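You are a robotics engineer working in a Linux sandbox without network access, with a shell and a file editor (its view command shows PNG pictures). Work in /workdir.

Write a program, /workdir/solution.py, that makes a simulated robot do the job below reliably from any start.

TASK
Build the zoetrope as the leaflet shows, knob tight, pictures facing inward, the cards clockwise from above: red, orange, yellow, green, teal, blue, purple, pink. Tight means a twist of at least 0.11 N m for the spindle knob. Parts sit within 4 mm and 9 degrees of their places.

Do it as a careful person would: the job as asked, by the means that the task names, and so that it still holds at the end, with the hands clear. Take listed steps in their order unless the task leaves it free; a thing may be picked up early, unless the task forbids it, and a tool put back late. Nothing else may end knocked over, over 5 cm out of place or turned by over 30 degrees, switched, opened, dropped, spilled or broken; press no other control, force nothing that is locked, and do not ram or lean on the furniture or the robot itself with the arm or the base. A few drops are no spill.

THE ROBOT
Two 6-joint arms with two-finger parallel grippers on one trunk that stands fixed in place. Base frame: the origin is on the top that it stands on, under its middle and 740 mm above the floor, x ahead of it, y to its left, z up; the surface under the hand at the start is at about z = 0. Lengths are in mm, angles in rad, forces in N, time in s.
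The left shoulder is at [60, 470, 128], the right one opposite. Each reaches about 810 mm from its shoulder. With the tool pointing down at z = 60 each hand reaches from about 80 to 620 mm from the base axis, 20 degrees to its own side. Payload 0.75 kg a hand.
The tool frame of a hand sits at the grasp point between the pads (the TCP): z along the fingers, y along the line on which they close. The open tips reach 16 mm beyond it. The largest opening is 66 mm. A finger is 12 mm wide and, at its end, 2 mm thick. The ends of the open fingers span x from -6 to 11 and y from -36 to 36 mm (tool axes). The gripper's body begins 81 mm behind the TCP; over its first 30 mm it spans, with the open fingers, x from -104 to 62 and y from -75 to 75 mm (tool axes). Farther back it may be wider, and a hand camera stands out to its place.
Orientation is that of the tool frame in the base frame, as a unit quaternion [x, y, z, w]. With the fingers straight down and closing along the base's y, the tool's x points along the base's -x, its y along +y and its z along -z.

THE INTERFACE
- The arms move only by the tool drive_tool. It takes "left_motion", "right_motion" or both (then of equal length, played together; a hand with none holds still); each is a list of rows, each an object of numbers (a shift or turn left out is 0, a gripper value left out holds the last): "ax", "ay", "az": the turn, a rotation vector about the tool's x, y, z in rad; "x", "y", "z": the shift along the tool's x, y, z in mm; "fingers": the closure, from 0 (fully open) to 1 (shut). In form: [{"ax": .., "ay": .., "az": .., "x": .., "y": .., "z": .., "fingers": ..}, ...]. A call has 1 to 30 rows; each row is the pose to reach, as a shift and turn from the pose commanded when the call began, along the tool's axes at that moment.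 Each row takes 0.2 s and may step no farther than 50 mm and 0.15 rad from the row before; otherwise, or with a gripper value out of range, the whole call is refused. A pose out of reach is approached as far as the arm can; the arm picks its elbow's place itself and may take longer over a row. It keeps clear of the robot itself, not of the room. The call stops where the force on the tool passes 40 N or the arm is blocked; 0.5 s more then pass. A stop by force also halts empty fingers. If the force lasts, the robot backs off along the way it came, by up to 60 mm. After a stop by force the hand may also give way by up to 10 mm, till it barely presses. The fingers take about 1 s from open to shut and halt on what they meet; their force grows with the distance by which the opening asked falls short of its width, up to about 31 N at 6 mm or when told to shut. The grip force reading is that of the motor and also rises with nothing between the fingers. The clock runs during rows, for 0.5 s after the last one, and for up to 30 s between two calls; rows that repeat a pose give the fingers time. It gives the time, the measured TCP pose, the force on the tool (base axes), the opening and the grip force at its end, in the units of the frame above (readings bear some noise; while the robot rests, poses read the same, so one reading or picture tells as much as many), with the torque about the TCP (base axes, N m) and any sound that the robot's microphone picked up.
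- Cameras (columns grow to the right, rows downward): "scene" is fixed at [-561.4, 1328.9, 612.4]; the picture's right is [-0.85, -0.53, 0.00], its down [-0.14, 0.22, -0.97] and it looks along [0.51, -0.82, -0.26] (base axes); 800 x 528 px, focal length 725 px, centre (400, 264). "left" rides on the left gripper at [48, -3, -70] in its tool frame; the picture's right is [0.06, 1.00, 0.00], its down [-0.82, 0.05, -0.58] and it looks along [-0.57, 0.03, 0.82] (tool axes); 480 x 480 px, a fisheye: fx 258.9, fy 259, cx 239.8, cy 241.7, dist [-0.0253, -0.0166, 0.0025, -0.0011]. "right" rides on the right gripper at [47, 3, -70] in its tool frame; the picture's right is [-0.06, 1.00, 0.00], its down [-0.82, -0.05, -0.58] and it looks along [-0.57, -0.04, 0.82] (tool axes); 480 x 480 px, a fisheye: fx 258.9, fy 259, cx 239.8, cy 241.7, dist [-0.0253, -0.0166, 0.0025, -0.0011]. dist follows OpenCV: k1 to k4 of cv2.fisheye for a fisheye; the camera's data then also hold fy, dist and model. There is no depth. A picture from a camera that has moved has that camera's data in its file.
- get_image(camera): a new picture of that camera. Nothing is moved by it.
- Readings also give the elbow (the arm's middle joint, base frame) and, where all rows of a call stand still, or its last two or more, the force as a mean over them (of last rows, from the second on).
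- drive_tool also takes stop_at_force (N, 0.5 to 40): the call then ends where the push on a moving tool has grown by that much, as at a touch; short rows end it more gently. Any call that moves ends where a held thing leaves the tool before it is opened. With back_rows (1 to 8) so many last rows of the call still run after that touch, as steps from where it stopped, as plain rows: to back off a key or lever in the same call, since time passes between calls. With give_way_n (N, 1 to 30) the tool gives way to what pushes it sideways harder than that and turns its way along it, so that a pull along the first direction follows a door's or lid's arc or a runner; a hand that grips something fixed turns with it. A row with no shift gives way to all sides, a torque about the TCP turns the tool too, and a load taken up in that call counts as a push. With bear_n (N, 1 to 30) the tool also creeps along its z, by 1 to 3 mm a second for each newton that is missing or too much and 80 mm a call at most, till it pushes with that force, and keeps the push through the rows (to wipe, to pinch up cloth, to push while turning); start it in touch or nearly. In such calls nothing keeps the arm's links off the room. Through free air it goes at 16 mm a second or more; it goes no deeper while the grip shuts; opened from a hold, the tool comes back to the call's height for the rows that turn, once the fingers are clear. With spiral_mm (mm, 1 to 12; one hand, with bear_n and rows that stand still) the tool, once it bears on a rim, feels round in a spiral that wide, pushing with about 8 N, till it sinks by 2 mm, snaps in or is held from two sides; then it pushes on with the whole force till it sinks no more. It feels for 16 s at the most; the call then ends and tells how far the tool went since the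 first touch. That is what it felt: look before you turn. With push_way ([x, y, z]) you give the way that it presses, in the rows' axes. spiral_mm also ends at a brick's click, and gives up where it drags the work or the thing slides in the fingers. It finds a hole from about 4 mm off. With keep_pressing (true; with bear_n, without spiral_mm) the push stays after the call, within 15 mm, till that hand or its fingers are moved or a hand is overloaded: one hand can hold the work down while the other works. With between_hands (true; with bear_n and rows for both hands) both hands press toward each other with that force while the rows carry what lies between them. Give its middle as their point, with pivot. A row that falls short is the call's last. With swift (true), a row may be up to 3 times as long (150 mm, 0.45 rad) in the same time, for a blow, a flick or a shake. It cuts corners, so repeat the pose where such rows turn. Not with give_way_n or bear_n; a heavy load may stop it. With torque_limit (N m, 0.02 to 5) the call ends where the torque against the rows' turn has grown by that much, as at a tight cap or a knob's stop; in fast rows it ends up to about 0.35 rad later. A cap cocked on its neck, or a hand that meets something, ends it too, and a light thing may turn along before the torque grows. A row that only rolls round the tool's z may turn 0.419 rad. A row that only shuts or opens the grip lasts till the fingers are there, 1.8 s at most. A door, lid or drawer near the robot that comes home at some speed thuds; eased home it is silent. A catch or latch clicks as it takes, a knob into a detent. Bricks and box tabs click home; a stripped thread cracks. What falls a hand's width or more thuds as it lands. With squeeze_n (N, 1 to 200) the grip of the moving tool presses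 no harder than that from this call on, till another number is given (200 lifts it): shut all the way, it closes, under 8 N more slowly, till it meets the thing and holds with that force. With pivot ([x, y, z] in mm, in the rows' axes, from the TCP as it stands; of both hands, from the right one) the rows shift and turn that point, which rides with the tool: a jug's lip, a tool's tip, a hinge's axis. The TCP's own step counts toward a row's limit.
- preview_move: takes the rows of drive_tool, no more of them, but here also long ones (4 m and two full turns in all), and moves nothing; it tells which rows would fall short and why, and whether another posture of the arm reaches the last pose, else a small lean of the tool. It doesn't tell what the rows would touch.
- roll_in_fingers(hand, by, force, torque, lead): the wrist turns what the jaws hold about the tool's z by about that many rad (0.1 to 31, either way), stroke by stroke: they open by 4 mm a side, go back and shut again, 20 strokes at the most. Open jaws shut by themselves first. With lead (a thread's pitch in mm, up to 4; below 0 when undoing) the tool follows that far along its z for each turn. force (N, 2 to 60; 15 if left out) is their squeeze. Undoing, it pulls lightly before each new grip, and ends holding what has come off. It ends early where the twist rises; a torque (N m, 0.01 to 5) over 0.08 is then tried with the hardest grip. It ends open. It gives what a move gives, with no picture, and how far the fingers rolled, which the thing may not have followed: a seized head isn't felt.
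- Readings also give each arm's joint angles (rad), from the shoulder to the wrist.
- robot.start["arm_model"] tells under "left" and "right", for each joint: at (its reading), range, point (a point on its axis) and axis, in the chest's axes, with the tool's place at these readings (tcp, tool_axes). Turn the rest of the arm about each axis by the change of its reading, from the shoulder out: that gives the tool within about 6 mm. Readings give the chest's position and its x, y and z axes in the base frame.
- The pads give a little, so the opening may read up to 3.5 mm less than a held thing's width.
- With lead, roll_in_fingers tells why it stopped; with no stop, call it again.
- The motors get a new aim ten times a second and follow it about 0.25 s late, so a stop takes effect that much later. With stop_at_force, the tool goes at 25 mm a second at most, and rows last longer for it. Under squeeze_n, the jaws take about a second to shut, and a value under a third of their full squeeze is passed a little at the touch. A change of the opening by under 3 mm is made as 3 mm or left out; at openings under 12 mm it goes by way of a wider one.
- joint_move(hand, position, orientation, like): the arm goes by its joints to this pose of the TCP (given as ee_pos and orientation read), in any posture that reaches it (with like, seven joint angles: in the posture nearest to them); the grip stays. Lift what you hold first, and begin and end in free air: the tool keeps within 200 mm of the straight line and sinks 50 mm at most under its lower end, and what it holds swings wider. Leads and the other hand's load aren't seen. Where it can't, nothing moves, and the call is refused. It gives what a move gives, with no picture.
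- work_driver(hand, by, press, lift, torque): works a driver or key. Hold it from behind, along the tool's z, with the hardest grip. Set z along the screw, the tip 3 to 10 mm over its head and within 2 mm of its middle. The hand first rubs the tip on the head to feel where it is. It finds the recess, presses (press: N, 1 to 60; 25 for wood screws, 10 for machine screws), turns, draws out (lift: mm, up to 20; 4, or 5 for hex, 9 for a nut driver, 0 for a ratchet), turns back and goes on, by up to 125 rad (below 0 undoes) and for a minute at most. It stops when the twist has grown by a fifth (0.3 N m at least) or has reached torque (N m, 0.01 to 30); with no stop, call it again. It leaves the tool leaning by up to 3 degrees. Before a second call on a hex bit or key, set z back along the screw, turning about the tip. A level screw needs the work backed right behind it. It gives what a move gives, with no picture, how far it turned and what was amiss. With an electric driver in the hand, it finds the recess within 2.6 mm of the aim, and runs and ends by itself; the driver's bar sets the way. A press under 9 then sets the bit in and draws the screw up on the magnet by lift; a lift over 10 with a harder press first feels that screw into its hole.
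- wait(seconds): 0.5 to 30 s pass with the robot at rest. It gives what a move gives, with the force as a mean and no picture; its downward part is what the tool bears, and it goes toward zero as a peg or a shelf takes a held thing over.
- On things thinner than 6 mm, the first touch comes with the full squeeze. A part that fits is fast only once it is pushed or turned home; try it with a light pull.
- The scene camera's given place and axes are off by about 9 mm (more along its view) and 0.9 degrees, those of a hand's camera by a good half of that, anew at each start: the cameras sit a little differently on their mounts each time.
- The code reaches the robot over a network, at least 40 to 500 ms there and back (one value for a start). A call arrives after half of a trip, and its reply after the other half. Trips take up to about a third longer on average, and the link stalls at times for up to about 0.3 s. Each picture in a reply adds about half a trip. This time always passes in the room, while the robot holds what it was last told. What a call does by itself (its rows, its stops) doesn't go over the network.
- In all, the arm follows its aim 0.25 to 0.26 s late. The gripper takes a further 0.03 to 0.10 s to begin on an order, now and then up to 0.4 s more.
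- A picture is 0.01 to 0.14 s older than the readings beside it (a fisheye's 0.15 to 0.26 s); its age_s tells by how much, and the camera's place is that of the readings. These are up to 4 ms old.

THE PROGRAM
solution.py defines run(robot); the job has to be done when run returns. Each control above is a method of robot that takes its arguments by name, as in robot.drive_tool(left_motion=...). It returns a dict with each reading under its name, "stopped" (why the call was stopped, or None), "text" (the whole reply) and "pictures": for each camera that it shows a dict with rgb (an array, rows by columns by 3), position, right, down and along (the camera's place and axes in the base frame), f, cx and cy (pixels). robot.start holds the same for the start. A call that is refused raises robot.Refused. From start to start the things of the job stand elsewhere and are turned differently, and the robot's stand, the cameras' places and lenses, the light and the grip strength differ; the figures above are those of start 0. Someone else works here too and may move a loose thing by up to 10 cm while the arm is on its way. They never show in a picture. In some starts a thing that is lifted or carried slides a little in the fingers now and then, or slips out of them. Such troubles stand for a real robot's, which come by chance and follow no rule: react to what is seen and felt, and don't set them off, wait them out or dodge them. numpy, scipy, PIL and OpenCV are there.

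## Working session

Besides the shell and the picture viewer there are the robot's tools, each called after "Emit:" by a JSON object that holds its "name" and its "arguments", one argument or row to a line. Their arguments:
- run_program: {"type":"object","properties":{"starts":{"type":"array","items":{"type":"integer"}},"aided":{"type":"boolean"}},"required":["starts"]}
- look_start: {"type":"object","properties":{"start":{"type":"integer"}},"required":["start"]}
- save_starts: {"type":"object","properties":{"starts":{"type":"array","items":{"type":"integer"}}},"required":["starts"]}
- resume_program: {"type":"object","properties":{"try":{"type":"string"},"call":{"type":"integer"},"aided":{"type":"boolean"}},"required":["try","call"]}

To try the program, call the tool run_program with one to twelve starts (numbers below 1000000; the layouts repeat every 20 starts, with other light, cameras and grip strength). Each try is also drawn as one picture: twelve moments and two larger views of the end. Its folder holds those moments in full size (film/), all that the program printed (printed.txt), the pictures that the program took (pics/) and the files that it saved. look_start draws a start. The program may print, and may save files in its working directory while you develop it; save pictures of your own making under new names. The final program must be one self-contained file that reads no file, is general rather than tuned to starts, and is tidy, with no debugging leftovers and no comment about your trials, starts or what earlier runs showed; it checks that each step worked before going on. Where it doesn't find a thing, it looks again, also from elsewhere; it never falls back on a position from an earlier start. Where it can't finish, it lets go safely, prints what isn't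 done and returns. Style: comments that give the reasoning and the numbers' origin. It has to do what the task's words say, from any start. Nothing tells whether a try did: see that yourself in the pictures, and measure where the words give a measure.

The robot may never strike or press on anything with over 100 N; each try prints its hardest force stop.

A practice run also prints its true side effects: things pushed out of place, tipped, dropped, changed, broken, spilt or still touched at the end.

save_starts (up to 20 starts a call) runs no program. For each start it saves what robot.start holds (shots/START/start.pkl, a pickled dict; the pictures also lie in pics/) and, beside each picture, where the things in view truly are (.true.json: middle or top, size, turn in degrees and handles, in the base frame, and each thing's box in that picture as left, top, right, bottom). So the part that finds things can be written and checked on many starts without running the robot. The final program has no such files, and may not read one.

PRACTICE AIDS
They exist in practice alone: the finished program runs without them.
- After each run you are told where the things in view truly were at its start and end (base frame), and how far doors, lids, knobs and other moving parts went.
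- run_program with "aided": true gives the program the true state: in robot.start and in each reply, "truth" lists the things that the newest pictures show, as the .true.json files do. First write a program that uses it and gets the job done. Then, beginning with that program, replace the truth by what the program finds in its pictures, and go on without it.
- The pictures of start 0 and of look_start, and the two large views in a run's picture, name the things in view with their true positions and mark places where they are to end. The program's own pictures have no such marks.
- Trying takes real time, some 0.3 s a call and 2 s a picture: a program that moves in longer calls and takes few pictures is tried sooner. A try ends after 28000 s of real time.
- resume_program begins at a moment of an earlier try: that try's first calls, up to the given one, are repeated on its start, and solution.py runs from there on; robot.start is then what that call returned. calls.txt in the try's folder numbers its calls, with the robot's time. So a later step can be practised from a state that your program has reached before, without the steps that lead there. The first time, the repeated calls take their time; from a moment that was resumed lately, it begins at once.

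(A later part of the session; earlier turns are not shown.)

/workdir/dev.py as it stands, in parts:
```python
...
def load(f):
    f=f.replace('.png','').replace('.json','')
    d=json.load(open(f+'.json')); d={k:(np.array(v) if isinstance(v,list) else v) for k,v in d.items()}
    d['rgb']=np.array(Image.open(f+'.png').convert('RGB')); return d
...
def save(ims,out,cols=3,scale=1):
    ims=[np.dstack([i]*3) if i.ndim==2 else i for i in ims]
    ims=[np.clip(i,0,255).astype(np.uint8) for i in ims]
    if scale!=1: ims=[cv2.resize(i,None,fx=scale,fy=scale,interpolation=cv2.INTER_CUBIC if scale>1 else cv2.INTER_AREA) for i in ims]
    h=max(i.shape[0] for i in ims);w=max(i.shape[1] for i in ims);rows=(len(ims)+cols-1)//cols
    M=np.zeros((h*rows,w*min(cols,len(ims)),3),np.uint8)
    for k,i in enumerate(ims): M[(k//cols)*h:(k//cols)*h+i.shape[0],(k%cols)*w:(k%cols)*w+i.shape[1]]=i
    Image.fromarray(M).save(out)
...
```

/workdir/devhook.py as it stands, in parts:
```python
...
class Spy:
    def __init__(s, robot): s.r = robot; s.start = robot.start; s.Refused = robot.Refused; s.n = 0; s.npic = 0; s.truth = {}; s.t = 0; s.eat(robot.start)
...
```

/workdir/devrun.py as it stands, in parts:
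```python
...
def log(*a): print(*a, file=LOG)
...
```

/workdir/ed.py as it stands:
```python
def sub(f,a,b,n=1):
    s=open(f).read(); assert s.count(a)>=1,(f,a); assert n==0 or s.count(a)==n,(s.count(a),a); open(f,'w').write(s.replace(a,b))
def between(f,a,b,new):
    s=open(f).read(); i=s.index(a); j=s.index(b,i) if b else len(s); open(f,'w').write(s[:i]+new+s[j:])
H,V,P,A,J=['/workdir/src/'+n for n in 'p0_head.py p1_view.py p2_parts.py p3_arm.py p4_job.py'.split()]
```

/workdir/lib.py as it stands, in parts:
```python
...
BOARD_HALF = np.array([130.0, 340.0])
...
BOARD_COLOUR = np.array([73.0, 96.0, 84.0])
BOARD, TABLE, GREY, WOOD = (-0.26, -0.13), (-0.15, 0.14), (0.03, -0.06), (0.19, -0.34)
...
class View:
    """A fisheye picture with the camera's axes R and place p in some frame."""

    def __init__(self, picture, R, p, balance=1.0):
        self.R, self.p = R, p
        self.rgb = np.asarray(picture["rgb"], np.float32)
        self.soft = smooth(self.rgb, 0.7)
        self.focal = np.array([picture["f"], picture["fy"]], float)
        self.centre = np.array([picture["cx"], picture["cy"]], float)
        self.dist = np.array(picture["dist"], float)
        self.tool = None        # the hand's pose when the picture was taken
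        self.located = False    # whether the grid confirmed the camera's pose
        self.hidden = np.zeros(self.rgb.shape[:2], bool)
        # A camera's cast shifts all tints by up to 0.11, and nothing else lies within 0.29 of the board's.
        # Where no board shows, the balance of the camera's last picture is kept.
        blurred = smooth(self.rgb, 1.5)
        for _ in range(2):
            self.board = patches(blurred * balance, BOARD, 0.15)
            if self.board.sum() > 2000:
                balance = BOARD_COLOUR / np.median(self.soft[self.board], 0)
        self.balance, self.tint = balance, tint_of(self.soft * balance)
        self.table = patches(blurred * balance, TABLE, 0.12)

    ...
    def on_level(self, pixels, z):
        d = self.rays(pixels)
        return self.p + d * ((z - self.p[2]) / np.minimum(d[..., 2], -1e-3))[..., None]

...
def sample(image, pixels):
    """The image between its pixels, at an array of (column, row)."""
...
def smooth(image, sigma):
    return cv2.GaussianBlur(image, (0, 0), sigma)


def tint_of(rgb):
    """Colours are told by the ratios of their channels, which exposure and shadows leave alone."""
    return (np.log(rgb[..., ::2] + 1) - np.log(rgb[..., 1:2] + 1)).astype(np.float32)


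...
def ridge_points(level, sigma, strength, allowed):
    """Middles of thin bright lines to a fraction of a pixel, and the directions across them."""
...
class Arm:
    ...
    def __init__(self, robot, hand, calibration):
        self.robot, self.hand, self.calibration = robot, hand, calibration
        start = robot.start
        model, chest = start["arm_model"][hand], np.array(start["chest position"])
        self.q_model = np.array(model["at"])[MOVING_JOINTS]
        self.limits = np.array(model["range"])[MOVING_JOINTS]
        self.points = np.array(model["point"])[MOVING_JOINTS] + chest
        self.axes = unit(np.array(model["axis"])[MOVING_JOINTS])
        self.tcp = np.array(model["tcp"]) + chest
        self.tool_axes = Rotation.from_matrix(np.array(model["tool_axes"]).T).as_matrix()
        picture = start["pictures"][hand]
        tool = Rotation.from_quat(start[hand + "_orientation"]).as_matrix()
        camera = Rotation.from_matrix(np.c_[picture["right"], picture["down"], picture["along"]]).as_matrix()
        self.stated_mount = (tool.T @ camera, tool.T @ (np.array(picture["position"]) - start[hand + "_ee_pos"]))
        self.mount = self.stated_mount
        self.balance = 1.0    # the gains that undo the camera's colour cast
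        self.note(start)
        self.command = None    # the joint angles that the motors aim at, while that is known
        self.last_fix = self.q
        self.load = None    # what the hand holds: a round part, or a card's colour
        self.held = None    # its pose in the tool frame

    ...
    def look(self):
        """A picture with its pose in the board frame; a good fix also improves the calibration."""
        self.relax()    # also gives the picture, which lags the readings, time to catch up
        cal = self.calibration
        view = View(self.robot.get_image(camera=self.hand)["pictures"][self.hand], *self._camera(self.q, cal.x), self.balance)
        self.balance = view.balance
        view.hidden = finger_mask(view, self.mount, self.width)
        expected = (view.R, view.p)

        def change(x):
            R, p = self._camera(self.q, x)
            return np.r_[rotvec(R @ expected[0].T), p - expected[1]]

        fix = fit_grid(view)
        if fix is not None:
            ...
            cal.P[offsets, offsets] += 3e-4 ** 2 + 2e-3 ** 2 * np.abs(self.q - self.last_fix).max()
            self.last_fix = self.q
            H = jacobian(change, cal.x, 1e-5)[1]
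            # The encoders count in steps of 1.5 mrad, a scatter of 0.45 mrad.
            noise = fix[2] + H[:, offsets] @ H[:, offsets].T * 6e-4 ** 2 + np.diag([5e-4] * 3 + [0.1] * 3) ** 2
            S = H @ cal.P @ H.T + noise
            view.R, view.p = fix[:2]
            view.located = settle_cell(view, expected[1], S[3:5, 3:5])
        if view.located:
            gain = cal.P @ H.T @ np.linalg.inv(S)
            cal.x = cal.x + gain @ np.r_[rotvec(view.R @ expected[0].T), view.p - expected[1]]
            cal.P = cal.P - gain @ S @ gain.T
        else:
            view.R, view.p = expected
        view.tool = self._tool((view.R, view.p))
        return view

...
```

```bash
cd /workdir && cat src/p4_job.py | tail -n +421
```

```text
        if part in self.threaded:    # an earlier attempt got that far: the part is still there, or it has come off
            self.travel(arm, (self.spindle(135), hand_down(arm.outward(self.stand[0]))), 2 * part.radius + 14)
            self.threaded.remove(part)
            self.height_on_spindle(self.look(arm), part)
            self.threaded.append(part)
        else:
            arm = self.fetch(part)
            self.put_on_spindle(arm)
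        if part is KNOB:
            self.screw_down()
            return self.tighten()
        view = self.look(arm)
        height = self.height_on_spindle(view, part)
        if height > part.home + (6 if part is COLLAR else 2):    # the small collar shows its height less well
            self.work_down(part, height)
            raise Trouble(f"the {part.name} is not down on the spindle")
        if part is HUB:
            self.table = (self.spindle(HUB.home), np.eye(3))
            self.see_slots(view)

    def work_down(self, part, height):
        """Frees a part that hangs on the shaft, with a twist and a light push."""
        arm = self.right
        self.travel(arm, (self.spindle(135), hand_down(arm.outward(self.stand[0]))), 2 * part.radius + 14)
        self.centre_hand(0, height + PINCH_HEIGHT[part] - 3, 0.7)
        arm.grip(0, 15)
        place, axes = arm.pose()
        arm.press((place - min(height - part.home, 8) * UP, about_z(0.4) @ axes), 2)
        arm.grip(2 * part.radius + 14)

    # --- the knob ---

    def centre_hand(self, wrist, z, tolerance):
        """Brings the right hand's axis on to the spindle's, at this height of the fingertips and with its last joint at wrist."""
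        arm, axes = self.right, hand_down(self.right.outward(self.stand[0]) - wrist)

        def aim(view):
            self.see_stand(view)
            return self.spindle(z), axes

        return self.line_up(arm, lambda: TIP * UP, aim, (tolerance, tolerance, 2.7))

    def twist(self):
        """The torque about the vertical, as the mean of some noisy readings."""
        readings = [self.right.reply["right_torque"][2]]
        for _ in range(3):
            readings.append(self.robot.wait(seconds=0.5)["right_torque"][2])
        return np.mean(readings)

    def screw_down(self):
        """Screws the knob down in strokes of the wrist. The seat comes abruptly, and pads that slip on
        it would drag the light stand along, so the strokes are slow and end on the torque."""
        arm, reach, stopped = self.right, 2.6, None
        for _ in range(15):    # the thread takes six turns
            if arm.load is None:
                height = self.height_on_spindle(self.look(arm), KNOB)
                if stopped and height < KNOB.home + 1.8:    # the height shows to a millimetre
                    return
                arm.roll(-reach - arm.q[5], 0.4)
                self.centre_hand(-reach, max(height - 4.5, SHAFT_TOP + 4), 0.7)
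                arm.grip(0)
            stopped = arm.roll(reach - arm.q[5], 0.1, torque_limit=0.06)
            arm.release(2 * KNOB.radius + 12)
        raise Trouble("the knob does not come to its seat")

    def tighten(self):
        """Turns the seated knob on in small steps, each with a reading of the twist at rest."""
        arm = self.right
        arm.roll(-arm.q[5], 0.4)
        self.centre_hand(0, SHAFT_TOP + 4, 0.7)
        arm.grip(0)
        twists = []
        for _ in range(20):    # the twist grows by 0.014 N m a step
            arm.roll(0.02, 0.02)
            twists.append(self.twist())
            if np.mean(twists[-2:]) > TWIST_WANTED:
                break
        arm.release(2 * KNOB.radius + 12)
        if max(twists) < 0.15:    # the thread keeps the highest twist, also where the pads slip afterwards
            raise Trouble("the knob is not tight")

    # --- the cards ---

    def seat(self, colour):
        """The pose of a card in its slot; the slots follow each other clockwise from the red one."""
        turn = about_z(-list(CARDS).index(colour) * np.pi / 4)
        return compose(self.table, (turn @ [SLOT_R, 0, DISC_LEVEL - TAB_H + CARD_H], turn))

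    def see_ring(self, yaw=-50 * DEG):
        """Looks into the ring from right above the spindle, where no card hides another or a slot."""
        arm, axes = self.right, hand_down(yaw, -12 * DEG)
        self.travel(arm, (self.spindle(265) - axes @ arm.mount[1], axes), FULL_OPENING)
        view = self.look(arm)
        self.see_slots(view)
        view.hidden = finger_mask(view, arm.mount, arm.width)
        return view

    def check_ring(self):
        """Makes sure that the cards put in so far stand in their slots, with their pictures inward.
        Returns how far each one leans."""
        leans = dict.fromkeys(self.seated)
        for yaw in (-50 * DEG, -20 * DEG):
            view = self.see_ring(yaw)
            leans = {colour: card_lean(view, colour, self.seat(colour)) if lean is None else lean for colour, lean in leans.items()}
            amiss = [colour for colour, lean in leans.items() if lean is None]
            if not amiss:
                return leans
        raise Trouble(f"the {amiss[0]} card does not show in its slot")

    def turn_table(self, angle):
        """Turns the turntable by its hub. The light grip passes the narrower knob without touching it."""
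        arm = self.right
        self.travel(arm, (self.spindle(150), hand_down(arm.outward(self.stand[0]) - angle / 2)), 40)
        self.centre_hand(angle / 2, 118, 1.5)
        self.centre_hand(angle / 2, DISC_TOP + 15, 0.7)
        if abs(arm.grip(0, 6) + 0.5 - 2 * HUB.radius) < 1.8:
            before = arm.q[5]
            arm.roll(-angle, 0.08)
            self.table = (self.table[0], about_z(yaw_of(self.table[1]) + before - arm.q[5]))
        arm.grip(40)
        arm.move(raised(arm.pose(), 70), stride=10)

    def present(self, colour, arm):
        """Turns the card's slot to the arm's station."""
        for _ in range(4):
            angle = wrap(STATION[arm.hand] - yaw_of(self.seat(colour)[1]))
            if abs(angle) < 7 * DEG:
                return
            self.turn_table(angle)
            self.see_ring()
        raise Trouble("the turntable does not turn")

    def card_hand(self, arm, card):
        """The hand's axes for a card in this pose: the camera looks along the card, away from the arm."""
        return hand_down(yaw_of(card[1]) + (np.pi / 2 if arm is self.right else -np.pi / 2), CARD_LEAN)

    def pick_card(self, colour, arm):
        """Draws the card out of its holder."""
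        card = (self.holders[colour], np.eye(3))
        axes = self.card_hand(arm, card)
        place = card[0] - CARD_PINCH * UP
        self.travel(arm, (place + 55 * UP - axes @ PINCH, axes), 20)
        self.look(arm)
        arm.move((place + 26 * UP - axes @ PINCH, axes), stride=8)
        view = self.line_up(arm, lambda: PINCH, lambda view: (place, axes), (1.2, 0.7, 2.7))
        if not 0.8 < arm.grip(0) < 3.6:
            arm.release(20)
            raise Trouble(f"the fingers have missed the {colour} card")
        held = within(view.tool, card)
        up = unit(held[1][:, 2] * [1, 0, 1])
        normal = np.array([0, np.sign(held[1][1, 0]), 0])
        arm.load, arm.held = colour, (held[0] * [1, 0, 1], np.c_[normal, np.cross(up, normal), up])
        self.misses = 0
        arm.move(raised(arm.pose(), 26), stride=5)

    def insert_card(self, arm, back=False):
        """Stands the held card in its slot of the turntable, or else back in its holder."""
        depth = HOLDER_TOP + CARD_H - CARD_TOP if back else TAB_H

        def foot():
            return arm.held[0] - arm.held[1][:, 2] * CARD_H

        def over_slot(height, outside=0.0, along=0.0):
            top, own = (self.holders[arm.load], np.eye(3)) if back else self.seat(arm.load)
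            return top + own @ [outside, along, depth - CARD_H] + height * UP, about_z(yaw_of(own)) @ arm.held[1].T

        def hand_at(place, axes):
            return place - axes @ foot(), axes

        def aim(view):
            self.see_stand(view)
            arm.held = follow_slide(view.from_hand(), arm.held)
            return over_slot(4, *CARD_AIMS[self.misses % len(CARD_AIMS)])

        # The card is measured beside the slot, where nothing wooden lies behind its edge and neither
        # it nor a leaning neighbour hides the slot.
        self.travel(arm, hand_at(*over_slot(30, 28)))
        view = self.look(arm)
        self.see_slots(view)
        arm.held = fit_held_card(view.from_hand(), arm.held, PINCH)
        arm.move(hand_at(*over_slot(27, 14)), hand_at(*over_slot(24, 2)), hand_at(*over_slot(14)), stride=5)
        view = self.line_up(arm, foot, aim, (1.1, 0.45, 5))
        bottom = over_slot(-depth)[0][2]
        self.lower(arm, view, foot(), bottom - 1.5)
        view = self.look(arm)
        aim(view)
        if (view.tool[0] + view.tool[1] @ foot())[2] > bottom + 3:
            self.misses += 1
            raise Trouble(f"the {arm.load} card has missed its slot")
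        arm.release(16)
        arm.move(raised(arm.pose(), 35), stride=8)

    def add_card(self, colour):
        arm = self.left if self.holders[colour][1] > self.stand[0][1] else self.right
        if colour not in self.seated:
            if arm.load is None:
                if not self.seated:    # any slot will do for the first card
                    self.see_ring()
                    nearest = STATION[arm.hand] + wrap(yaw_of(self.table[1]) - STATION[arm.hand], np.pi / 4)
                    self.table = (self.table[0], about_z(nearest))
                self.present(colour, arm)
                self.pick_card(colour, arm)
            self.insert_card(arm)
            self.seated.append(colour)
        self.check_ring()

    def straighten(self, colour, beyond):
        """Guides a leaning card upright. The fingertips close round its top without pinching it,
        this far outside the place where it belongs."""
        top, own = self.seat(colour)
        place, options = top - 9 * UP + beyond * own[:, 0], []
        for arm in (self.left, self.right):
            for side in (1, -1):
                for lean in (0, CARD_LEAN / 2, CARD_LEAN):
                    axes = hand_down(yaw_of(own) + side * np.pi / 2, lean)
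                    pose = (place + 22 * UP - axes @ TIP, axes)
                    q = arm.reaches(raised(pose, 15))
                    if q is not None:    # a bent elbow is the steadiest
                        options.append((abs(q[5]) + 5 * lean - 2 * q[2], arm, pose))
        arm, pose = self.first_passable(options)
        self.travel(arm, pose, 30)
        self.look(arm)
        self.line_up(arm, lambda: TIP, lambda view: (place, pose[1]), (3, 0.6, 2.7))
        arm.grip(CARD_THICK + 1.5)
        arm.grip(20)
        arm.move(raised(arm.pose(), 30), stride=8)

    def straighten_ring(self):
        """A card stands upright by itself, but once a jolt of the disc has tipped it by 2.4 degrees (half
        its thickness over half its height), it falls against the slot's edge, nearly 4 mm off its place."""
        for beyond in (1.5, 2.5):    # twice the slack between the fingertips, and more for a card that springs back
            leaning = {colour: lean for colour, lean in self.check_ring().items() if abs(lean) > 2 * DEG}
            if not leaning:
                return
            for colour, lean in leaning.items():
                self.straighten(colour, -beyond * np.sign(lean))
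        raise Trouble(f"the {colour} card leans in its slot")

    # --- the whole ---

    def steps(self):
        yield "survey", self.survey
        yield COLLAR.name, lambda: self.mount(COLLAR)
        yield "room for the turntable", self.make_room
        yield HUB.name, lambda: self.mount(HUB)
        yield KNOB.name, lambda: self.mount(KNOB)
        for colour in CARDS:
            yield colour + " card", lambda: self.add_card(colour)
        yield "straightening the cards", self.straighten_ring

    def recover(self):
        """Takes the hands straight up out of whatever went wrong."""
        for arm in (self.left, self.right):
            if arm.load in self.threaded:
                arm.release(40)
            elif arm.has_lost_load():
                place = self.left_at[arm.load] = compose(arm.pose(), arm.held)[0]
                if arm.load not in CARDS and np.linalg.norm(place[:2] - self.stand[0][:2]) < 10:
                    self.threaded.append(arm.load)    # it may have fallen into place
                arm.release(40)
            if arm.pose()[0][2] < self.headroom(arm) - 5:
                with contextlib.suppress(Trouble):    # the next attempt meets the same trouble, if it lasts
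                    arm.move(raised(arm.pose(), 30), stride=6)

    def persist(self, step):
        """Tries a step up to eight times. Each attempt takes up where the last one ended."""
        for attempts_left in range(7, -1, -1):
            try:
                return step()
            except Trouble:
                self.recover()
                if not attempts_left:
                    raise

    def work(self):
        for name, step in self.steps():
            if name not in self.done:
                self.persist(step)
                self.done.append(name)

    def leave(self, arm):
        """Puts down what the hand still holds, and takes the hand clear."""
        if arm.load in CARDS:
            self.insert_card(arm, back=True)
        elif arm.load is not None:
            self.set_down(arm)
        self.park(arm)


def run(robot):
    job = Job(robot)
    try:
        job.work()
        print("The zoetrope is built.")
    except Trouble as trouble:
        print(f"Stopped: {trouble}. Not done:", ", ".join(name for name, _ in job.steps() if name not in job.done))
    for arm in (job.left, job.right):
        try:
            job.persist(lambda: job.leave(arm))
        except Trouble as trouble:
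            print(f"The {arm.hand} hand is not clear: {trouble}.")
```

```bash
cd /workdir && ls shots/500 shots/500/pics runs/048_start710 | head -40; cat > t66.py <<'E'
from dev import *
from lib import *
import sys
np.set_printoptions(precision=2,suppress=True,linewidth=200)
def true_board(s,c,pic):
    th={t['name']:t for t in json.load(open(f'shots/{s}/pics/000_scene.true.json'))['things']}
    o=np.array(th['zoetrope kit board']['centre'])
    R=np.c_[pic['right'],pic['down'],pic['along']]
    v=View(pic,R,pic['position'])
    px=np.stack(np.meshgrid(np.arange(480.),np.arange(480.)),-1)
    g=v.on_level(px,7)-o
    ok=(np.abs(g[...,:2])<BOARD_HALF-30).all(-1)&(np.linalg.norm(px-240,axis=-1)<240)&(px[...,1]<190)
    return v,ok
if __name__=='__main__':
  rows=[]
  for s in sorted(map(int,os.listdir('shots'))):
    for c in('left','right'):
        pic=load(f'shots/{s}/pics/000_{c}')
        v,ok=true_board(s,c,pic)
        t=tint_of(smooth(v.rgb,1.5))
        m=np.median(t[ok],0) if ok.sum()>500 else np.array([np.nan]*2)
        rows.append((s,c,ok.sum(),v.board.sum(),v.table.sum(),m-BOARD,np.ones(3)*v.balance))
  rows.sort(key=lambda r:-np.nan_to_num(np.linalg.norm(r[5]),nan=9))
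  for r in rows[:30]: print(*r)
E
python3 t66.py
```

```text
runs/048_start710:
calls.txt
ck_survey.pkl
film
film.png
log.txt
pics
printed.txt
rec.pkl
solution.py
views.pkl

shots/500:
pics
start.pkl

shots/500/pics:
000_left.json
000_left.png
000_left.true.json
000_right.json
000_right.png
000_right.true.json
000_scene.json
000_scene.png
000_scene.true.json
539 left 39973 36958 44476 [0.13 0.01] [0.95 0.99 0.99]
518 right 46992 41967 44683 [-0.03  0.11] [0.97 0.95 0.85]
543 left 34391 47673 37420 [-0.08  0.07] [1.02 0.95 0.88]
555 right 33280 33058 52701 [-0.06  0.08] [1.07 1.01 0.93]
553 left 44716 41493 33510 [-0.08  0.05] [1.15 1.06 1.  ]
549 left 29494 33784 48761 [0.08 0.06] [1.22 1.18 1.11]
8 right 25958 29199 58261 [-0.05  0.08] [1.   0.96 0.88]
548 left 47170 46243 18310 [ 0.09 -0.01] [0.95 1.05 1.04]
544 left 48003 40972 34350 [ 0.08 -0.03] [0.83 0.89 0.92]
525 left 46533 42044 31339 [-0.06  0.06] [0.94 0.88 0.82]
555 left 51421 49616 18112 [-0.04  0.08] [0.96 0.92 0.85]
550 left 49029 52076 27988 [-0.08  0.03] [1.14 1.06 1.03]
112 left 38567 41148 44283 [ 0.04 -0.07] [1.31 1.38 1.49]
552 left 42706 40417 40007 [-0.04  0.07] [0.98 0.94 0.87]
531 left 48049 41697 33247 [-0.07  0.04] [1.45 1.35 1.29]
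529 right 25867 30582 48358 [ 0.08 -0.01] [0.93 1.   1.01]
520 left 46132 46420 39048 [-0.04  0.07] [0.93 0.9  0.84]
516 right 41804 44106 45318 [ 0.06 -0.05] [1.1  1.17 1.23]
556 right 38507 44902 51419 [-0.04  0.06] [1.08 1.04 0.97]
109 left 46092 40033 36776 [-0.06  0.05] [1.08 1.   0.95]
543 right 38856 42019 48372 [-0.03  0.06] [1.11 1.09 1.01]
522 right 42725 44707 43879 [-0.04  0.06] [1.   0.97 0.9 ]
501 right 33244 34429 43500 [ 0.02 -0.07] [0.96 0.97 1.04]
112 right 35638 43403 43889 [ 0.04 -0.05] [1.06 1.12 1.17]
540 left 31070 36517 52344 [ 0.05 -0.05] [1.05 1.12 1.17]
549 right 33336 35858 42532 [ 0.06 -0.01] [0.93 0.99 0.99]
541 right 47499 48533 32871 [-0.06  0.03] [1.24 1.18 1.13]
521 right 41581 47542 35002 [-0.05  0.03] [0.94 0.9  0.87]
10 left 45147 45616 31838 [-0.03  0.05] [0.86 0.84 0.79]
9 left 46445 43495 31791 [ 0.06 -0.01] [1.17 1.2  1.22]
```

Emit:
{"name": "save_starts", "arguments": {
  "starts": [710,900,901,902,903,904,905,906,907,908,909,910,911,912,913,914,915,916,917,918]
}}

```text
shots/710: start.pkl, pics/000_scene.true.json, pics/000_right.true.json, pics/000_left.true.json
shots/900: start.pkl, pics/000_scene.true.json, pics/000_right.true.json, pics/000_left.true.json
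shots/901: start.pkl, pics/000_scene.true.json, pics/000_right.true.json, pics/000_left.true.json
shots/902: start.pkl, pics/000_scene.true.json, pics/000_right.true.json, pics/000_left.true.json
shots/903: start.pkl, pics/000_scene.true.json, pics/000_right.true.json, pics/000_left.true.json
shots/904: start.pkl, pics/000_scene.true.json, pics/000_right.true.json, pics/000_left.true.json
shots/905: start.pkl, pics/000_scene.true.json, pics/000_right.true.json, pics/000_left.true.json
shots/906: start.pkl, pics/000_scene.true.json, pics/000_right.true.json, pics/000_left.true.json
shots/907: start.pkl, pics/000_scene.true.json, pics/000_right.true.json, pics/000_left.true.json
shots/908: start.pkl, pics/000_scene.true.json, pics/000_right.true.json, pics/000_left.true.json
shots/909: start.pkl, pics/000_scene.true.json, pics/000_right.true.json, pics/000_left.true.json
shots/910: start.pkl, pics/000_scene.true.json, pics/000_right.true.json, pics/000_left.true.json
shots/911: start.pkl, pics/000_scene.true.json, pics/000_right.true.json, pics/000_left.true.json
shots/912: start.pkl, pics/000_scene.true.json, pics/000_right.true.json, pics/000_left.true.json
shots/913: start.pkl, pics/000_scene.true.json, pics/000_right.true.json, pics/000_left.true.json
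shots/914: start.pkl, pics/000_scene.true.json, pics/000_right.true.json, pics/000_left.true.json
shots/915: start.pkl, pics/000_scene.true.json, pics/000_right.true.json, pics/000_left.true.json
shots/916: start.pkl, pics/000_scene.true.json, pics/000_right.true.json, pics/000_left.true.json
shots/917: start.pkl, pics/000_scene.true.json, pics/000_right.true.json, pics/000_left.true.json
shots/918: start.pkl, pics/000_scene.true.json, pics/000_right.true.json, pics/000_left.true.json
```

```bash
cd /workdir && python3 t66.py | head -12; cat shots/710/pics/000_left.json; python3 - <<'E'
from dev import *
ims=[load(f'shots/710/pics/000_{c}')['rgb'] for c in('left','right')]+[load('shots/710/pics/000_scene')['rgb'][24:504,160:640]]
save(ims,'v/a.png',3,0.8)
E
```

```text
710 left 50746 73 0 [ 0.19 -0.08] [1. 1. 1.]
539 left 39973 36958 44476 [0.13 0.01] [0.95 0.99 0.99]
518 right 46992 41967 44683 [-0.03  0.11] [0.97 0.95 0.85]
543 left 34391 47673 37420 [-0.08  0.07] [1.02 0.95 0.88]
911 left 50675 47341 28147 [ 0.1  -0.04] [0.89 0.99 1.02]
555 right 33280 33058 52701 [-0.06  0.08] [1.07 1.01 0.93]
553 left 44716 41493 33510 [-0.08  0.05] [1.15 1.06 1.  ]
549 left 29494 33784 48761 [0.08 0.06] [1.22 1.18 1.11]
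8 right 25958 29199 58261 [-0.05  0.08] [1.   0.96 0.88]
548 left 47170 46243 18310 [ 0.09 -0.01] [0.95 1.05 1.04]
544 left 48003 40972 34350 [ 0.08 -0.03] [0.83 0.89 0.92]
525 left 46533 42044 31339 [-0.06  0.06] [0.94 0.88 0.82]
{"position": [302.0, 46.0, 291.5], "right": [-0.0558, 0.9984, 0.0161], "down": [0.8231, 0.037, 0.5667], "along": [0.5652, 0.0448, -0.8237], "f": 258.9, "cx": 239.8, "cy": 241.7, "fy": 259.0, "dist": [-0.0253, -0.0166, 0.0025, -0.0011], "model": "fisheye", "age_s": 0.251}
```

View /workdir/v/a.png

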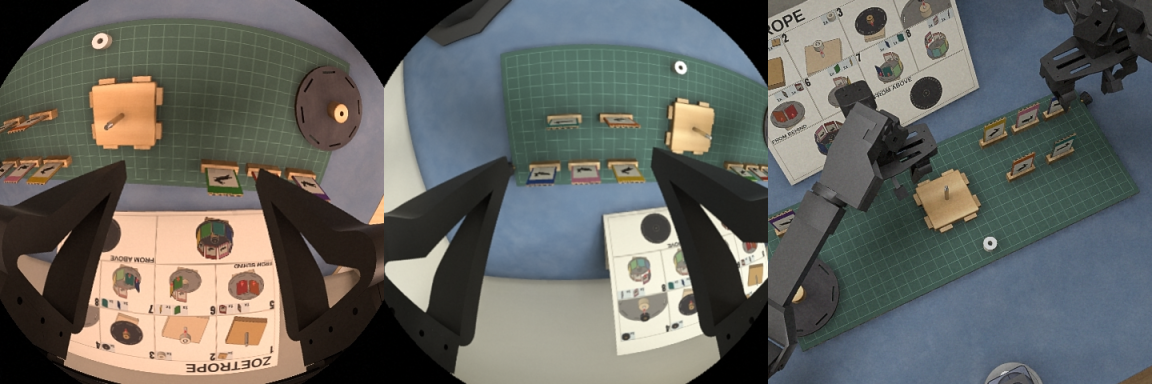

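```bash
cd /workdir && cat > t67.py <<'E'
from t66 import *
import time
def first_balance(rgb):
    px = ridge_points(np.log(rgb.mean(2) + 8), 1.2, 0.008, rgb[..., 1] > 25)[0]
    colours = sample(smooth(rgb, 1.5), px)
    tints = tint_of(colours)
    near = np.linalg.norm(tints[::20, None] - tints, axis=2) < 0.06
    n=near.sum(1); k=n.argmax()
    far=np.linalg.norm(tints[::20]-tints[::20][k],axis=1)>0.15
    return BOARD_COLOUR/np.median(colours[near[k]],0), n[k], n[far].max(), len(px)
rows=[]
for s in sorted(map(int,os.listdir('shots'))):
    for c in('left','right'):
        pic=load(f'shots/{s}/pics/000_{c}')
        v,ok=true_board(s,c,pic)
        t=tint_of(smooth(v.rgb,1.5)); m=np.median(t[ok],0)
        b,n,n2,N=first_balance(v.rgb)
        err=m+np.log(b[::2]/b[1])-BOARD
        rows.append((s,c,err,n,n2,N))
rows.sort(key=lambda r:-np.linalg.norm(r[2]))
for r in rows[:12]: print(*r)
rows.sort(key=lambda r:-r[4]/r[3]); print()
for r in rows[:12]: print(*r)
E
python3 t67.py
```

```text
540 right [-0.34 -0.04] 8244 4850 16766
12 right [-0.33 -0.07] 6080 4895 14053
537 right [-0.34 -0.03] 5395 5098 13050
8 left [-0.33 -0.02] 8146 4414 16359
512 right [-0.32 -0.09] 6620 5785 15257
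0 left [-0.33 -0.03] 7258 5638 16177
555 right [-0.33 -0.02] 9004 4119 16033
534 left [-0.33 -0.03] 8215 6632 21754
915 left [-0.33 -0.  ] 8756 5695 20819
905 left [-0.33 -0.03] 9734 5269 19702
509 right [-0.33 -0.05] 9127 4795 20954
557 right [-0.33 -0.03] 9230 4945 18703

101 left [-0.02 -0.  ] 4473 4466 12563
16 left [-0.32 -0.02] 5758 5721 14380
532 right [-0.   -0.01] 6812 6726 18413
551 right [-0.32 -0.02] 4545 4487 11346
15 left [-0.01 -0.01] 5719 5646 15919
918 right [-0.   -0.01] 6822 6731 17909
917 left [-0.02 -0.  ] 5123 5028 14285
508 right [-0.3  -0.03] 5872 5755 14900
554 left [-0.01 -0.  ] 5574 5452 16484
536 right [-0.31 -0.02] 5285 5115 12824
548 right [-0.32 -0.02] 4954 4787 12799
530 left [-0.31 -0.01] 5650 5454 14494
```

```bash
cd /workdir && cp -r src src_047 && python3 - <<'E'
from ed import *
sub(V,"def __init__(self, picture, R, p, balance=1.0):","def __init__(self, picture, R, p, balance=None):")
sub(V,"""        # A camera's cast shifts all tints by up to 0.11, and nothing else lies within 0.29 of the board's.
        # Where no board shows, the balance of the camera's last picture is kept.
        blurred = smooth(self.rgb, 1.5)
""","""        # Each camera has its own cast, but from afar the greenest tenth of its picture is always board.
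        # Nothing else lies within 0.29 of the board's tint. Where no board shows, the given balance is kept.
        blurred = smooth(self.rgb, 1.5)
        if balance is None:
            lit = blurred[blurred[..., 1] > 25]
            balance = BOARD_COLOUR / np.median(lit[np.argsort(tint_of(lit).sum(1))[:len(lit) // 10]], 0)
""")
sub(A,"self.balance = 1.0    # the gains that undo the camera's colour cast","self.balance = None    # the gains that undo the camera's colour cast, once the grid has confirmed them")
sub(A,"""        self.balance = view.balance
        view.hidden""","""        view.hidden""")
sub(A,"""        if view.located:
            gain =""","""        if view.located:
            self.balance = view.balance
            gain =""")
E
./build.sh devrun.py; cat build.sh; cat devhook.py | head -80; cat > t68.py <<'E'
from t66 import *
rows=[]
rng=np.random.default_rng(0)
for s in sorted(map(int,os.listdir('shots'))):
    for c in('left','right'):
      for cast in ((0,0),rng.normal(0,.2,2)):
        pic=load(f'shots/{s}/pics/000_{c}')
        pic['rgb']=np.clip(pic['rgb']*np.exp([cast[0],0,cast[1]]),0,255).round()
        v,ok=true_board(s,c,pic)
        rows.append((s,c,np.array(cast),np.median(v.tint[ok],0)-BOARD,v.board.sum(),v.table.sum(),(v.board&ok).sum()/ok.sum()))
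rows.sort(key=lambda r:-np.linalg.norm(r[3]))
for r in rows[:6]: print(*r)
rows.sort(key=lambda r:r[-1]); print()
for r in rows[:6]: print(*r)
rows.sort(key=lambda r:r[-2]); print()
for r in rows[:6]: print(*r)
print([r for r in rows if r[0]==710])
E
python3 t68.py
```

```text
#!/bin/bash
# usage: build.sh [experiment files...]  (none = final)
cd /workdir; cat src/p*.py > lib.py
if [ $# -eq 0 ]; then cp lib.py solution.py; else cat lib.py devhook.py "$@" > solution.py; fi
python3 -c "import ast;ast.parse(open('solution.py').read())"
python3 names.py solution.py | grep UNDEF


# ======== DEV ONLY ========
import pickle, os, time, traceback, glob
np.set_printoptions(precision=1, suppress=True, linewidth=200)
class Spy:
    def __init__(s, robot): s.r = robot; s.start = robot.start; s.Refused = robot.Refused; s.n = 0; s.npic = 0; s.truth = {}; s.t = 0; s.eat(robot.start)
    def eat(s, r):
        for t in r.get('truth') or []: s.truth[t['name']] = t
        s.t = r.get('time_s', s.t)
    def __getattr__(s, name):
        if name.startswith('__') or name == 'r': raise AttributeError(name)
        def call(**k):
            r = getattr(s.r, name)(**k); s.n += 1; s.eat(r)
            if name == 'get_image': s.npic += 1
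            extra = [l for l in r['text'].split('\n') if not l.startswith(('time_s', 'left_', 'right_', 'chest', 'left joints', 'right joints', 'taken'))]
            if (extra or r['stopped']) and name != 'preview_move': log('    [%d %s %.0fs]' % (s.n, name, s.t), r['stopped'] or '', ' | '.join(extra)[:400])
            return r
        return call
    def __getstate__(s): return dict(n=s.n, truth=s.truth, t=s.t, npic=s.npic, o=s.__dict__.get('o'))
    def __setstate__(s, d): s.__dict__.update(d)
VIEWS = []
_look = Arm.look
def _devlook(self):
    v = _look(self)
    fs = sorted(glob.glob('pics/*_%s.png' % self.hand), key=lambda f: int(os.path.basename(f).split('_')[0]))
    v.id = len(VIEWS)
    VIEWS.append(dict(id=v.id, hand=self.hand, file=os.path.abspath(fs[-1]) if fs else None, R=v.R, p=v.p, tool=v.tool, located=v.located, mount=self.mount, width=self.width, n=self.robot.n, pred=self.pose(), q=self.q, truth=dict(self.robot.truth), tag=getattr(self, 'tag', '')))
    pickle.dump(VIEWS, open('views.pkl', 'wb'))
    return v
Arm.look = _devlook
def tilt(R): return np.degrees(np.r_[R[0, 2], R[1, 2], np.arctan2(-R[0, 1], R[1, 1])])
def checkpoint(obj, spy, name):
    def conv(o):
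        if isinstance(o, (Arm, Calibration)) or type(o).__name__ in ('Job', 'Spy', 'Part', 'Card', 'Grip'):
            if id(o) in memo: return ('ref', memo[id(o)])
            memo[id(o)] = len(memo); k = memo[id(o)]
            d = o.__getstate__() if isinstance(o, Spy) else o.__dict__
            return ('obj', k, type(o).__name__, {a: conv(b) for a, b in d.items() if a != 'reply'})
        if isinstance(o, View): return ('val', None)
        if isinstance(o, Round): return ('round', o.name)
        if isinstance(o, dict): return ('items', [(conv(a), conv(b)) for a, b in o.items()])
        if isinstance(o, dict): return ('dict', {a: conv(b) for a, b in o.items()})
        if isinstance(o, list): return ('list', [conv(b) for b in o])
        return ('val', o)
    memo = {}
    pickle.dump(conv(obj), open('ck_%s.pkl' % name, 'wb')); log('CHECKPOINT', name, 'call', spy.n, 't', spy.t)
def restore(path, robot):
    memo = {}
    def conv(t):
        if t[0] == 'ref': return memo[t[1]]
        if t[0] == 'obj':
            o = object.__new__(globals()[t[2]]); memo[t[1]] = o
            o.__dict__.update({a: conv(b) for a, b in t[3].items()})
            if t[2] == 'Spy': o.__dict__.update(r=robot, start=robot.start, Refused=robot.Refused)
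            if t[2] == 'Arm': o.reply = robot.start
            return o
        if t[0] == 'round': return {p.name: p for p in (COLLAR, HUB, KNOB)}[t[1]]
        if t[0] == 'items': return {conv(a): conv(b) for a, b in t[1]}
        if t[0] == 'dict': return {a: conv(b) for a, b in t[1].items()}
        if t[0] == 'list': return [conv(b) for b in t[1]]
        return t[1]
    return conv(pickle.load(open(path, 'rb')))
537 left [0.35 0.04] [-0.04  0.16] 7033 728 0.08015868979197396
549 left [0.13 0.15] [ 0.08 -0.  ] 33750 48763 0.45422797857191294
549 left [0 0] [ 0.08 -0.  ] 33771 48761 0.4542957889740286
539 left [ 0.21 -0.18] [0.06 0.  ] 37130 44455 0.4719435619042854
539 left [0 0] [0.06 0.  ] 36964 44476 0.4718434943586921
559 left [ 0.13 -0.05] [ 0.04 -0.  ] 41279 38956 0.4969072623709505

537 left [0.35 0.04] [-0.04  0.16] 7033 728 0.08015868979197396
549 left [0.13 0.15] [ 0.08 -0.  ] 33750 48763 0.45422797857191294
549 left [0 0] [ 0.08 -0.  ] 33771 48761 0.4542957889740286
539 left [0 0] [0.06 0.  ] 36964 44476 0.4718434943586921
539 left [ 0.21 -0.18] [0.06 0.  ] 37130 44455 0.4719435619042854
559 left [ 0.13 -0.05] [ 0.04 -0.  ] 41279 38956 0.4969072623709505

537 left [0.35 0.04] [-0.04  0.16] 7033 728 0.08015868979197396
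508 left [-0.11 -0.21] [ 0.   -0.01] 49033 17946 0.6354100506187809
518 left [0 0] [-0.   -0.01] 43542 17961 0.6445448627120591
508 left [0 0] [ 0.   -0.01] 49070 17967 0.6358719710529861
518 left [0.33 0.18] [-0.   -0.01] 81773 17988 0.6480297169991958
555 left [0 0] [-0. -0.] 49610 18113 0.680325158981739
[(710, 'left', array([ 0.06, -0.21]), array([-0.01, -0.01]), np.int64(53422), np.int64(24227), np.float64(0.7324518188625705)), (710, 'left', array([0, 0]), array([-0.01, -0.01]), np.int64(53136), np.int64(24241), np.float64(0.7308359279549127)), (710, 'right', array([ 0.24, -0.34]), array([-0.01, -0.01]), np.int64(40852), np.int64(52807), np.float64(0.7926053106775999)), (710, 'right', array([0, 0]), array([-0.01, -0.  ]), np.int64(34627), np.int64(52881), np.float64(0.7860927740445812))]
```

```bash
cd /workdir && python3 - <<'E'
from ed import *
sub(V,"lit = blurred[blurred[..., 1] > 25]","lit = blurred[(blurred[..., 1] > 25) & (blurred.max(2) < 240)]    # neither black nor burnt out")
E
./build.sh devrun.py; python3 t68.py | head -14; cat devrun.py; cat sm.py
```

```text
549 left [0.13 0.15] [ 0.08 -0.  ] 33750 48763 0.45422797857191294
549 left [0 0] [ 0.08 -0.  ] 33771 48761 0.4542957889740286
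539 left [ 0.21 -0.18] [0.06 0.  ] 37125 44455 0.47189352813148877
539 left [0 0] [0.06 0.  ] 36964 44476 0.4718434943586921
559 left [ 0.13 -0.05] [ 0.04 -0.  ] 41279 38956 0.4969072623709505
559 left [0 0] [0.04 0.  ] 41245 39043 0.4970185119259523

549 left [0.13 0.15] [ 0.08 -0.  ] 33750 48763 0.45422797857191294
549 left [0 0] [ 0.08 -0.  ] 33771 48761 0.4542957889740286
539 left [0 0] [0.06 0.  ] 36964 44476 0.4718434943586921
539 left [ 0.21 -0.18] [0.06 0.  ] 37125 44455 0.47189352813148877
559 left [ 0.13 -0.05] [ 0.04 -0.  ] 41279 38956 0.4969072623709505
559 left [0 0] [0.04 0.  ] 41245 39043 0.4970185119259523

import sys, functools
LOG = open('log.txt', 'a', buffering=1)
def log(*a): print(*a, file=LOG)
def fmt(x):
    if isinstance(x, Arm): return x.hand
    if isinstance(x, Round): return x.name
    if isinstance(x, View): return 'v%s' % getattr(x, 'id', '?')
    if isinstance(x, np.ndarray) and x.shape == (3, 3): return 'R' + str(tilt(x))
    if isinstance(x, np.ndarray): return str(x) if x.size < 9 else 'arr'
    if isinstance(x, (tuple, list)): return '(' + ' '.join(fmt(a) for a in x[:4]) + ')'
    if isinstance(x, float): return '%.3f' % x
    if callable(x): return ''
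    return str(x)
DEPTH = [0]; JOB = [None]
def trace(cls, name, pre=True, extra=None):
    f = getattr(cls, name)
    def g(self, *a, **k):
        sp = JOB[0].robot; ind = '  ' * DEPTH[0]; head = '%s%s %s' % (ind, name, ' '.join(fmt(x) for x in a))
        if pre: log(head, '[call %d t %.0f]' % (sp.n, sp.t))
        DEPTH[0] += 1
        try: r = f(self, *a, **k)
        except Trouble as e: log(ind + name, 'TROUBLE', e); raise
        finally: DEPTH[0] -= 1
        if r is not None or not pre or extra: log(head if not pre else ind + name, '->', fmt(r), extra(self, r, *a) if extra else '')
        return r
    setattr(cls, name, g)
def truth_of(name):
    sp = JOB[0].robot
    for n, t in sp.truth.items():
        if n.startswith(name + ' ') or n.endswith(' ' + name): return 'T:%s y%d t%d' % (np.array(t['centre']) - sp.o, t['yaw'], t['tilt'])
    return ''
def lname(a): return a.load if isinstance(a.load, str) else a.load.name if a.load else None
for n in 'survey search pick set_down put_on_spindle mount screw_down work_down tighten turn_table pick_card insert_card add_card line_up see_ring recover straighten straighten_ring'.split():
    if hasattr(Job, n): trace(Job, n)
trace(Job, 'choose_grasp', False); trace(Job, 'sight', False, lambda j, r, v, p: truth_of(p.name)); trace(Job, 'close_on', False); trace(Job, 'twist', False)
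trace(Job, 'height_on_spindle', False, lambda j, r, v, p: truth_of(p.name))
trace(Job, 'check_load', False, lambda j, r, a, v: '%s lean %.1f at %s %s' % (a.held[0], lean_for(a.held[1][:, 2]) / DEG, compose(v.tool, a.held)[0], truth_of(a.load.name)))
trace(Job, 'see_stand', False, lambda j, r, v, *a: '%s %s' % (np.round(j.stand[0][:2], 2).tolist(), '' if j.table is None else '%s %.1f %s' % (tilt(j.table[1]), j.table[0][2], truth_of('turntable'))))
trace(Job, 'look', False, lambda j, r, a: '%s %s%s %s w%.1f %s' % ('' if r.located else 'UNLOC', r.tool[0], tilt(r.tool[1]), 'PRED %s' % (r.tool[0] - a.pose()[0]) if np.abs(r.tool[0] - a.pose()[0]).max() > .7 else '', a.width, truth_of(lname(a)) if a.load else ''))
trace(Arm, 'grip', False); trace(Arm, 'roll', False); trace(Arm, 'passes', False); trace(Job, 'lower', False)
_move = Arm.move
def _m(self, *g, **k):
    _move(self, *g, **k); log('  ' * DEPTH[0] + 'move', self.hand, fmt(g[-1]), k.get('stride', ''), 'err', self.pose()[0] - g[-1][0])
Arm.move = _m
_fs = follow_slide
def follow_slide(v, pose):
    r = _fs(v, pose)
    if np.linalg.norm(r[0] - pose[0]) > 2: log("  " * DEPTH[0] + "SLID", r[0] - pose[0])
    return r
_fhc = fit_held_card
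def fit_held_card(v, pose, pinch):
    r = _fhc(v, pose, pinch); log('  ' * DEPTH[0] + 'held card', r[0], 'foot', r[0] - 80 * r[1][:, 2]); return r
_st = card_lean
def card_lean(v, c, pose):
    r = _st(v, c, pose)
    if r is None or abs(r) > 2 * DEG: log('  ring', c, None if r is None else round(r / DEG, 1), truth_of(c))
    return r
LAST = [False]; _steps = Job.steps
def _s(self):
    for name, step in _steps(self):
        if name not in self.done and not LAST[0]:
            if name == STOP: raise Trouble('dev stop')
            checkpoint(self, self.robot, name.split()[0]); log('KNOB', truth_of('knob'))
        yield name, step
Job.steps = _s
_work = Job.work
def _w(self):
    try: _work(self)
    finally: LAST[0] = True
Job.work = _w
_Job = Job; STOP = None; RESUME = None
_run = run
def run(robot):
    global Job
    if RESUME: j = restore(RESUME, robot)
    else:
        sp = Spy(robot); sp.o = np.r_[sp.truth['zoetrope kit board']['centre'][:2], 0] if sp.truth else 0; j = _Job(sp)
    JOB[0] = j; _Job.__new__ = lambda cls, r=None: j; _Job.__init__ = lambda s, r: None
    try: _run(j.robot)
    except Exception: log(traceback.format_exc()); print(traceback.format_exc()[-600:])
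    log('END', j.done, j.robot.n, j.robot.t, j.robot.npic)
REC = []; TAG = ['']
_send = Arm._send
def _rs(self, commands, opening=None, **k):
    q0, t0, c0 = self.q, self.robot.t, self.command
    r = _send(self, commands, opening, **k)
    st = traceback.extract_stack(limit=8); REC.append(dict(hand=self.hand, t0=t0, t=self.robot.t, q0=q0, q=self.q, c0=c0, c=np.array(commands), by=[f.name for f in st], stride=TAG[0], path=PATH[0], fr=self._friction(self.q), load=lname(self), stop=r))
    PATH[0] = None
    return r
Arm._send = _rs
PATH = [None]; _fol = Arm._follow
def _rf(self, path, *a, **k): PATH[0] = np.array(path); return _fol(self, path, *a, **k)
Arm._follow = _rf
_mv = Arm.move
def _rm(self, *g, **k):
    TAG[0] = k.get('stride', 28)
    try: return _mv(self, *g, **k)
    finally: TAG[0] = 0
Arm.move = _rm
_run2 = run
def run(robot):
    try: _run2(robot)
    finally: pickle.dump(REC, open('rec.pkl', 'wb'))
_press = Arm.press
def _p(self, g, *a):
    _press(self, g, *a); log('  ' * DEPTH[0] + 'move', self.hand, fmt(g), '3.0', 'err', self.pose()[0] - g[0])
Arm.press = _p
import sys,re,glob,pickle,numpy as np
for d in sorted(glob.glob('runs/%s_*'%sys.argv[1]),key=lambda s:int(s.split('start')[1])):
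    L=open(d+'/log.txt').read(); ls=L.split('\n')
    tr=[]
    for l in ls:
        if 'TROUBLE' in l:
            m=l.split('TROUBLE ')[1]
            if not tr or tr[-1][1]!=m or l.startswith(tr[-1][0]): tr.append((l.split('TROUBLE')[0],m))
    ev=re.findall(r'\[(\d+) drive_tool[^\]]*\] stopped in row \d+ \(\w+ hand\): (?!the torque)([^;]*)',L)
    tw=re.findall(r'twist +-> ([-\d.]+)',L); kn=re.findall(r'KNOB T:.* y(-?\d+)',L)
    end=[l for l in ls if l.startswith('END')]
    V=pickle.load(open(d+'/views.pkl','rb')); T=V[-1]['truth']; c=np.array(T['slotted turntable']['centre'])
    cards=' '.join('%.0f/%d'%(np.hypot(*(np.array(t['centre'])-c)[:2])-62,t['tilt']) for n,t in ((n,T.get(n+' picture card')) for n in 'red orange yellow green teal blue purple pink'.split()) if t and t['centre'][2]>70)
    print(d[5:], end[0].split(']')[-1] if end else 'running','| unloc',L.count('UNLOC'),'| ring no',len(re.findall(r'ring \w+ None',L)),'| tw',' '.join(t[1:4] for t in tw),'| knob',*kn[-8:][::7],'| cards',cards)
    if tr or ev: print('    ',[m for _,m in tr],ev)
    snd=set(re.findall(r'(?:sound|heard|microphone)[^|\n]*',L))
    if snd: print('    ',snd)
```

Emit:
{"name": "save_starts", "arguments": {
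  "starts": [920,921,922,923,924,925,926,927,928,929,930,931,932,933,934,935,936,937,938,939]
}}

```text
shots/920: start.pkl, pics/000_scene.true.json, pics/000_right.true.json, pics/000_left.true.json
shots/921: start.pkl, pics/000_scene.true.json, pics/000_right.true.json, pics/000_left.true.json
shots/922: start.pkl, pics/000_scene.true.json, pics/000_right.true.json, pics/000_left.true.json
shots/923: start.pkl, pics/000_scene.true.json, pics/000_right.true.json, pics/000_left.true.json
shots/924: start.pkl, pics/000_scene.true.json, pics/000_right.true.json, pics/000_left.true.json
shots/925: start.pkl, pics/000_scene.true.json, pics/000_right.true.json, pics/000_left.true.json
shots/926: start.pkl, pics/000_scene.true.json, pics/000_right.true.json, pics/000_left.true.json
shots/927: start.pkl, pics/000_scene.true.json, pics/000_right.true.json, pics/000_left.true.json
shots/928: start.pkl, pics/000_scene.true.json, pics/000_right.true.json, pics/000_left.true.json
shots/929: start.pkl, pics/000_scene.true.json, pics/000_right.true.json, pics/000_left.true.json
shots/930: start.pkl, pics/000_scene.true.json, pics/000_right.true.json, pics/000_left.true.json
shots/931: start.pkl, pics/000_scene.true.json, pics/000_right.true.json, pics/000_left.true.json
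shots/932: start.pkl, pics/000_scene.true.json, pics/000_right.true.json, pics/000_left.true.json
shots/933: start.pkl, pics/000_scene.true.json, pics/000_right.true.json, pics/000_left.true.json
shots/934: start.pkl, pics/000_scene.true.json, pics/000_right.true.json, pics/000_left.true.json
shots/935: start.pkl, pics/000_scene.true.json, pics/000_right.true.json, pics/000_left.true.json
shots/936: start.pkl, pics/000_scene.true.json, pics/000_right.true.json, pics/000_left.true.json
shots/937: start.pkl, pics/000_scene.true.json, pics/000_right.true.json, pics/000_left.true.json
shots/938: start.pkl, pics/000_scene.true.json, pics/000_right.true.json, pics/000_left.true.json
shots/939: start.pkl, pics/000_scene.true.json, pics/000_right.true.json, pics/000_left.true.json
```

Emit:
{"name": "save_starts", "arguments": {
  "starts": [940,941,942,943,944,945,946,947,948,949,950,951,952,953,954,955,956,957,958,959]
}}

```text
shots/940: start.pkl, pics/000_scene.true.json, pics/000_right.true.json, pics/000_left.true.json
shots/941: start.pkl, pics/000_scene.true.json, pics/000_right.true.json, pics/000_left.true.json
shots/942: start.pkl, pics/000_scene.true.json, pics/000_right.true.json, pics/000_left.true.json
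shots/943: start.pkl, pics/000_scene.true.json, pics/000_right.true.json, pics/000_left.true.json
shots/944: start.pkl, pics/000_scene.true.json, pics/000_right.true.json, pics/000_left.true.json
shots/945: start.pkl, pics/000_scene.true.json, pics/000_right.true.json, pics/000_left.true.json
shots/946: start.pkl, pics/000_scene.true.json, pics/000_right.true.json, pics/000_left.true.json
shots/947: start.pkl, pics/000_scene.true.json, pics/000_right.true.json, pics/000_left.true.json
shots/948: start.pkl, pics/000_scene.true.json, pics/000_right.true.json, pics/000_left.true.json
shots/949: start.pkl, pics/000_scene.true.json, pics/000_right.true.json, pics/000_left.true.json
shots/950: start.pkl, pics/000_scene.true.json, pics/000_right.true.json, pics/000_left.true.json
shots/951: start.pkl, pics/000_scene.true.json, pics/000_right.true.json, pics/000_left.true.json
shots/952: start.pkl, pics/000_scene.true.json, pics/000_right.true.json, pics/000_left.true.json
shots/953: start.pkl, pics/000_scene.true.json, pics/000_right.true.json, pics/000_left.true.json
shots/954: start.pkl, pics/000_scene.true.json, pics/000_right.true.json, pics/000_left.true.json
shots/955: start.pkl, pics/000_scene.true.json, pics/000_right.true.json, pics/000_left.true.json
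shots/956: start.pkl, pics/000_scene.true.json, pics/000_right.true.json, pics/000_left.true.json
shots/957: start.pkl, pics/000_scene.true.json, pics/000_right.true.json, pics/000_left.true.json
shots/958: start.pkl, pics/000_scene.true.json, pics/000_right.true.json, pics/000_left.true.json
shots/959: start.pkl, pics/000_scene.true.json, pics/000_right.true.json, pics/000_left.true.json
```

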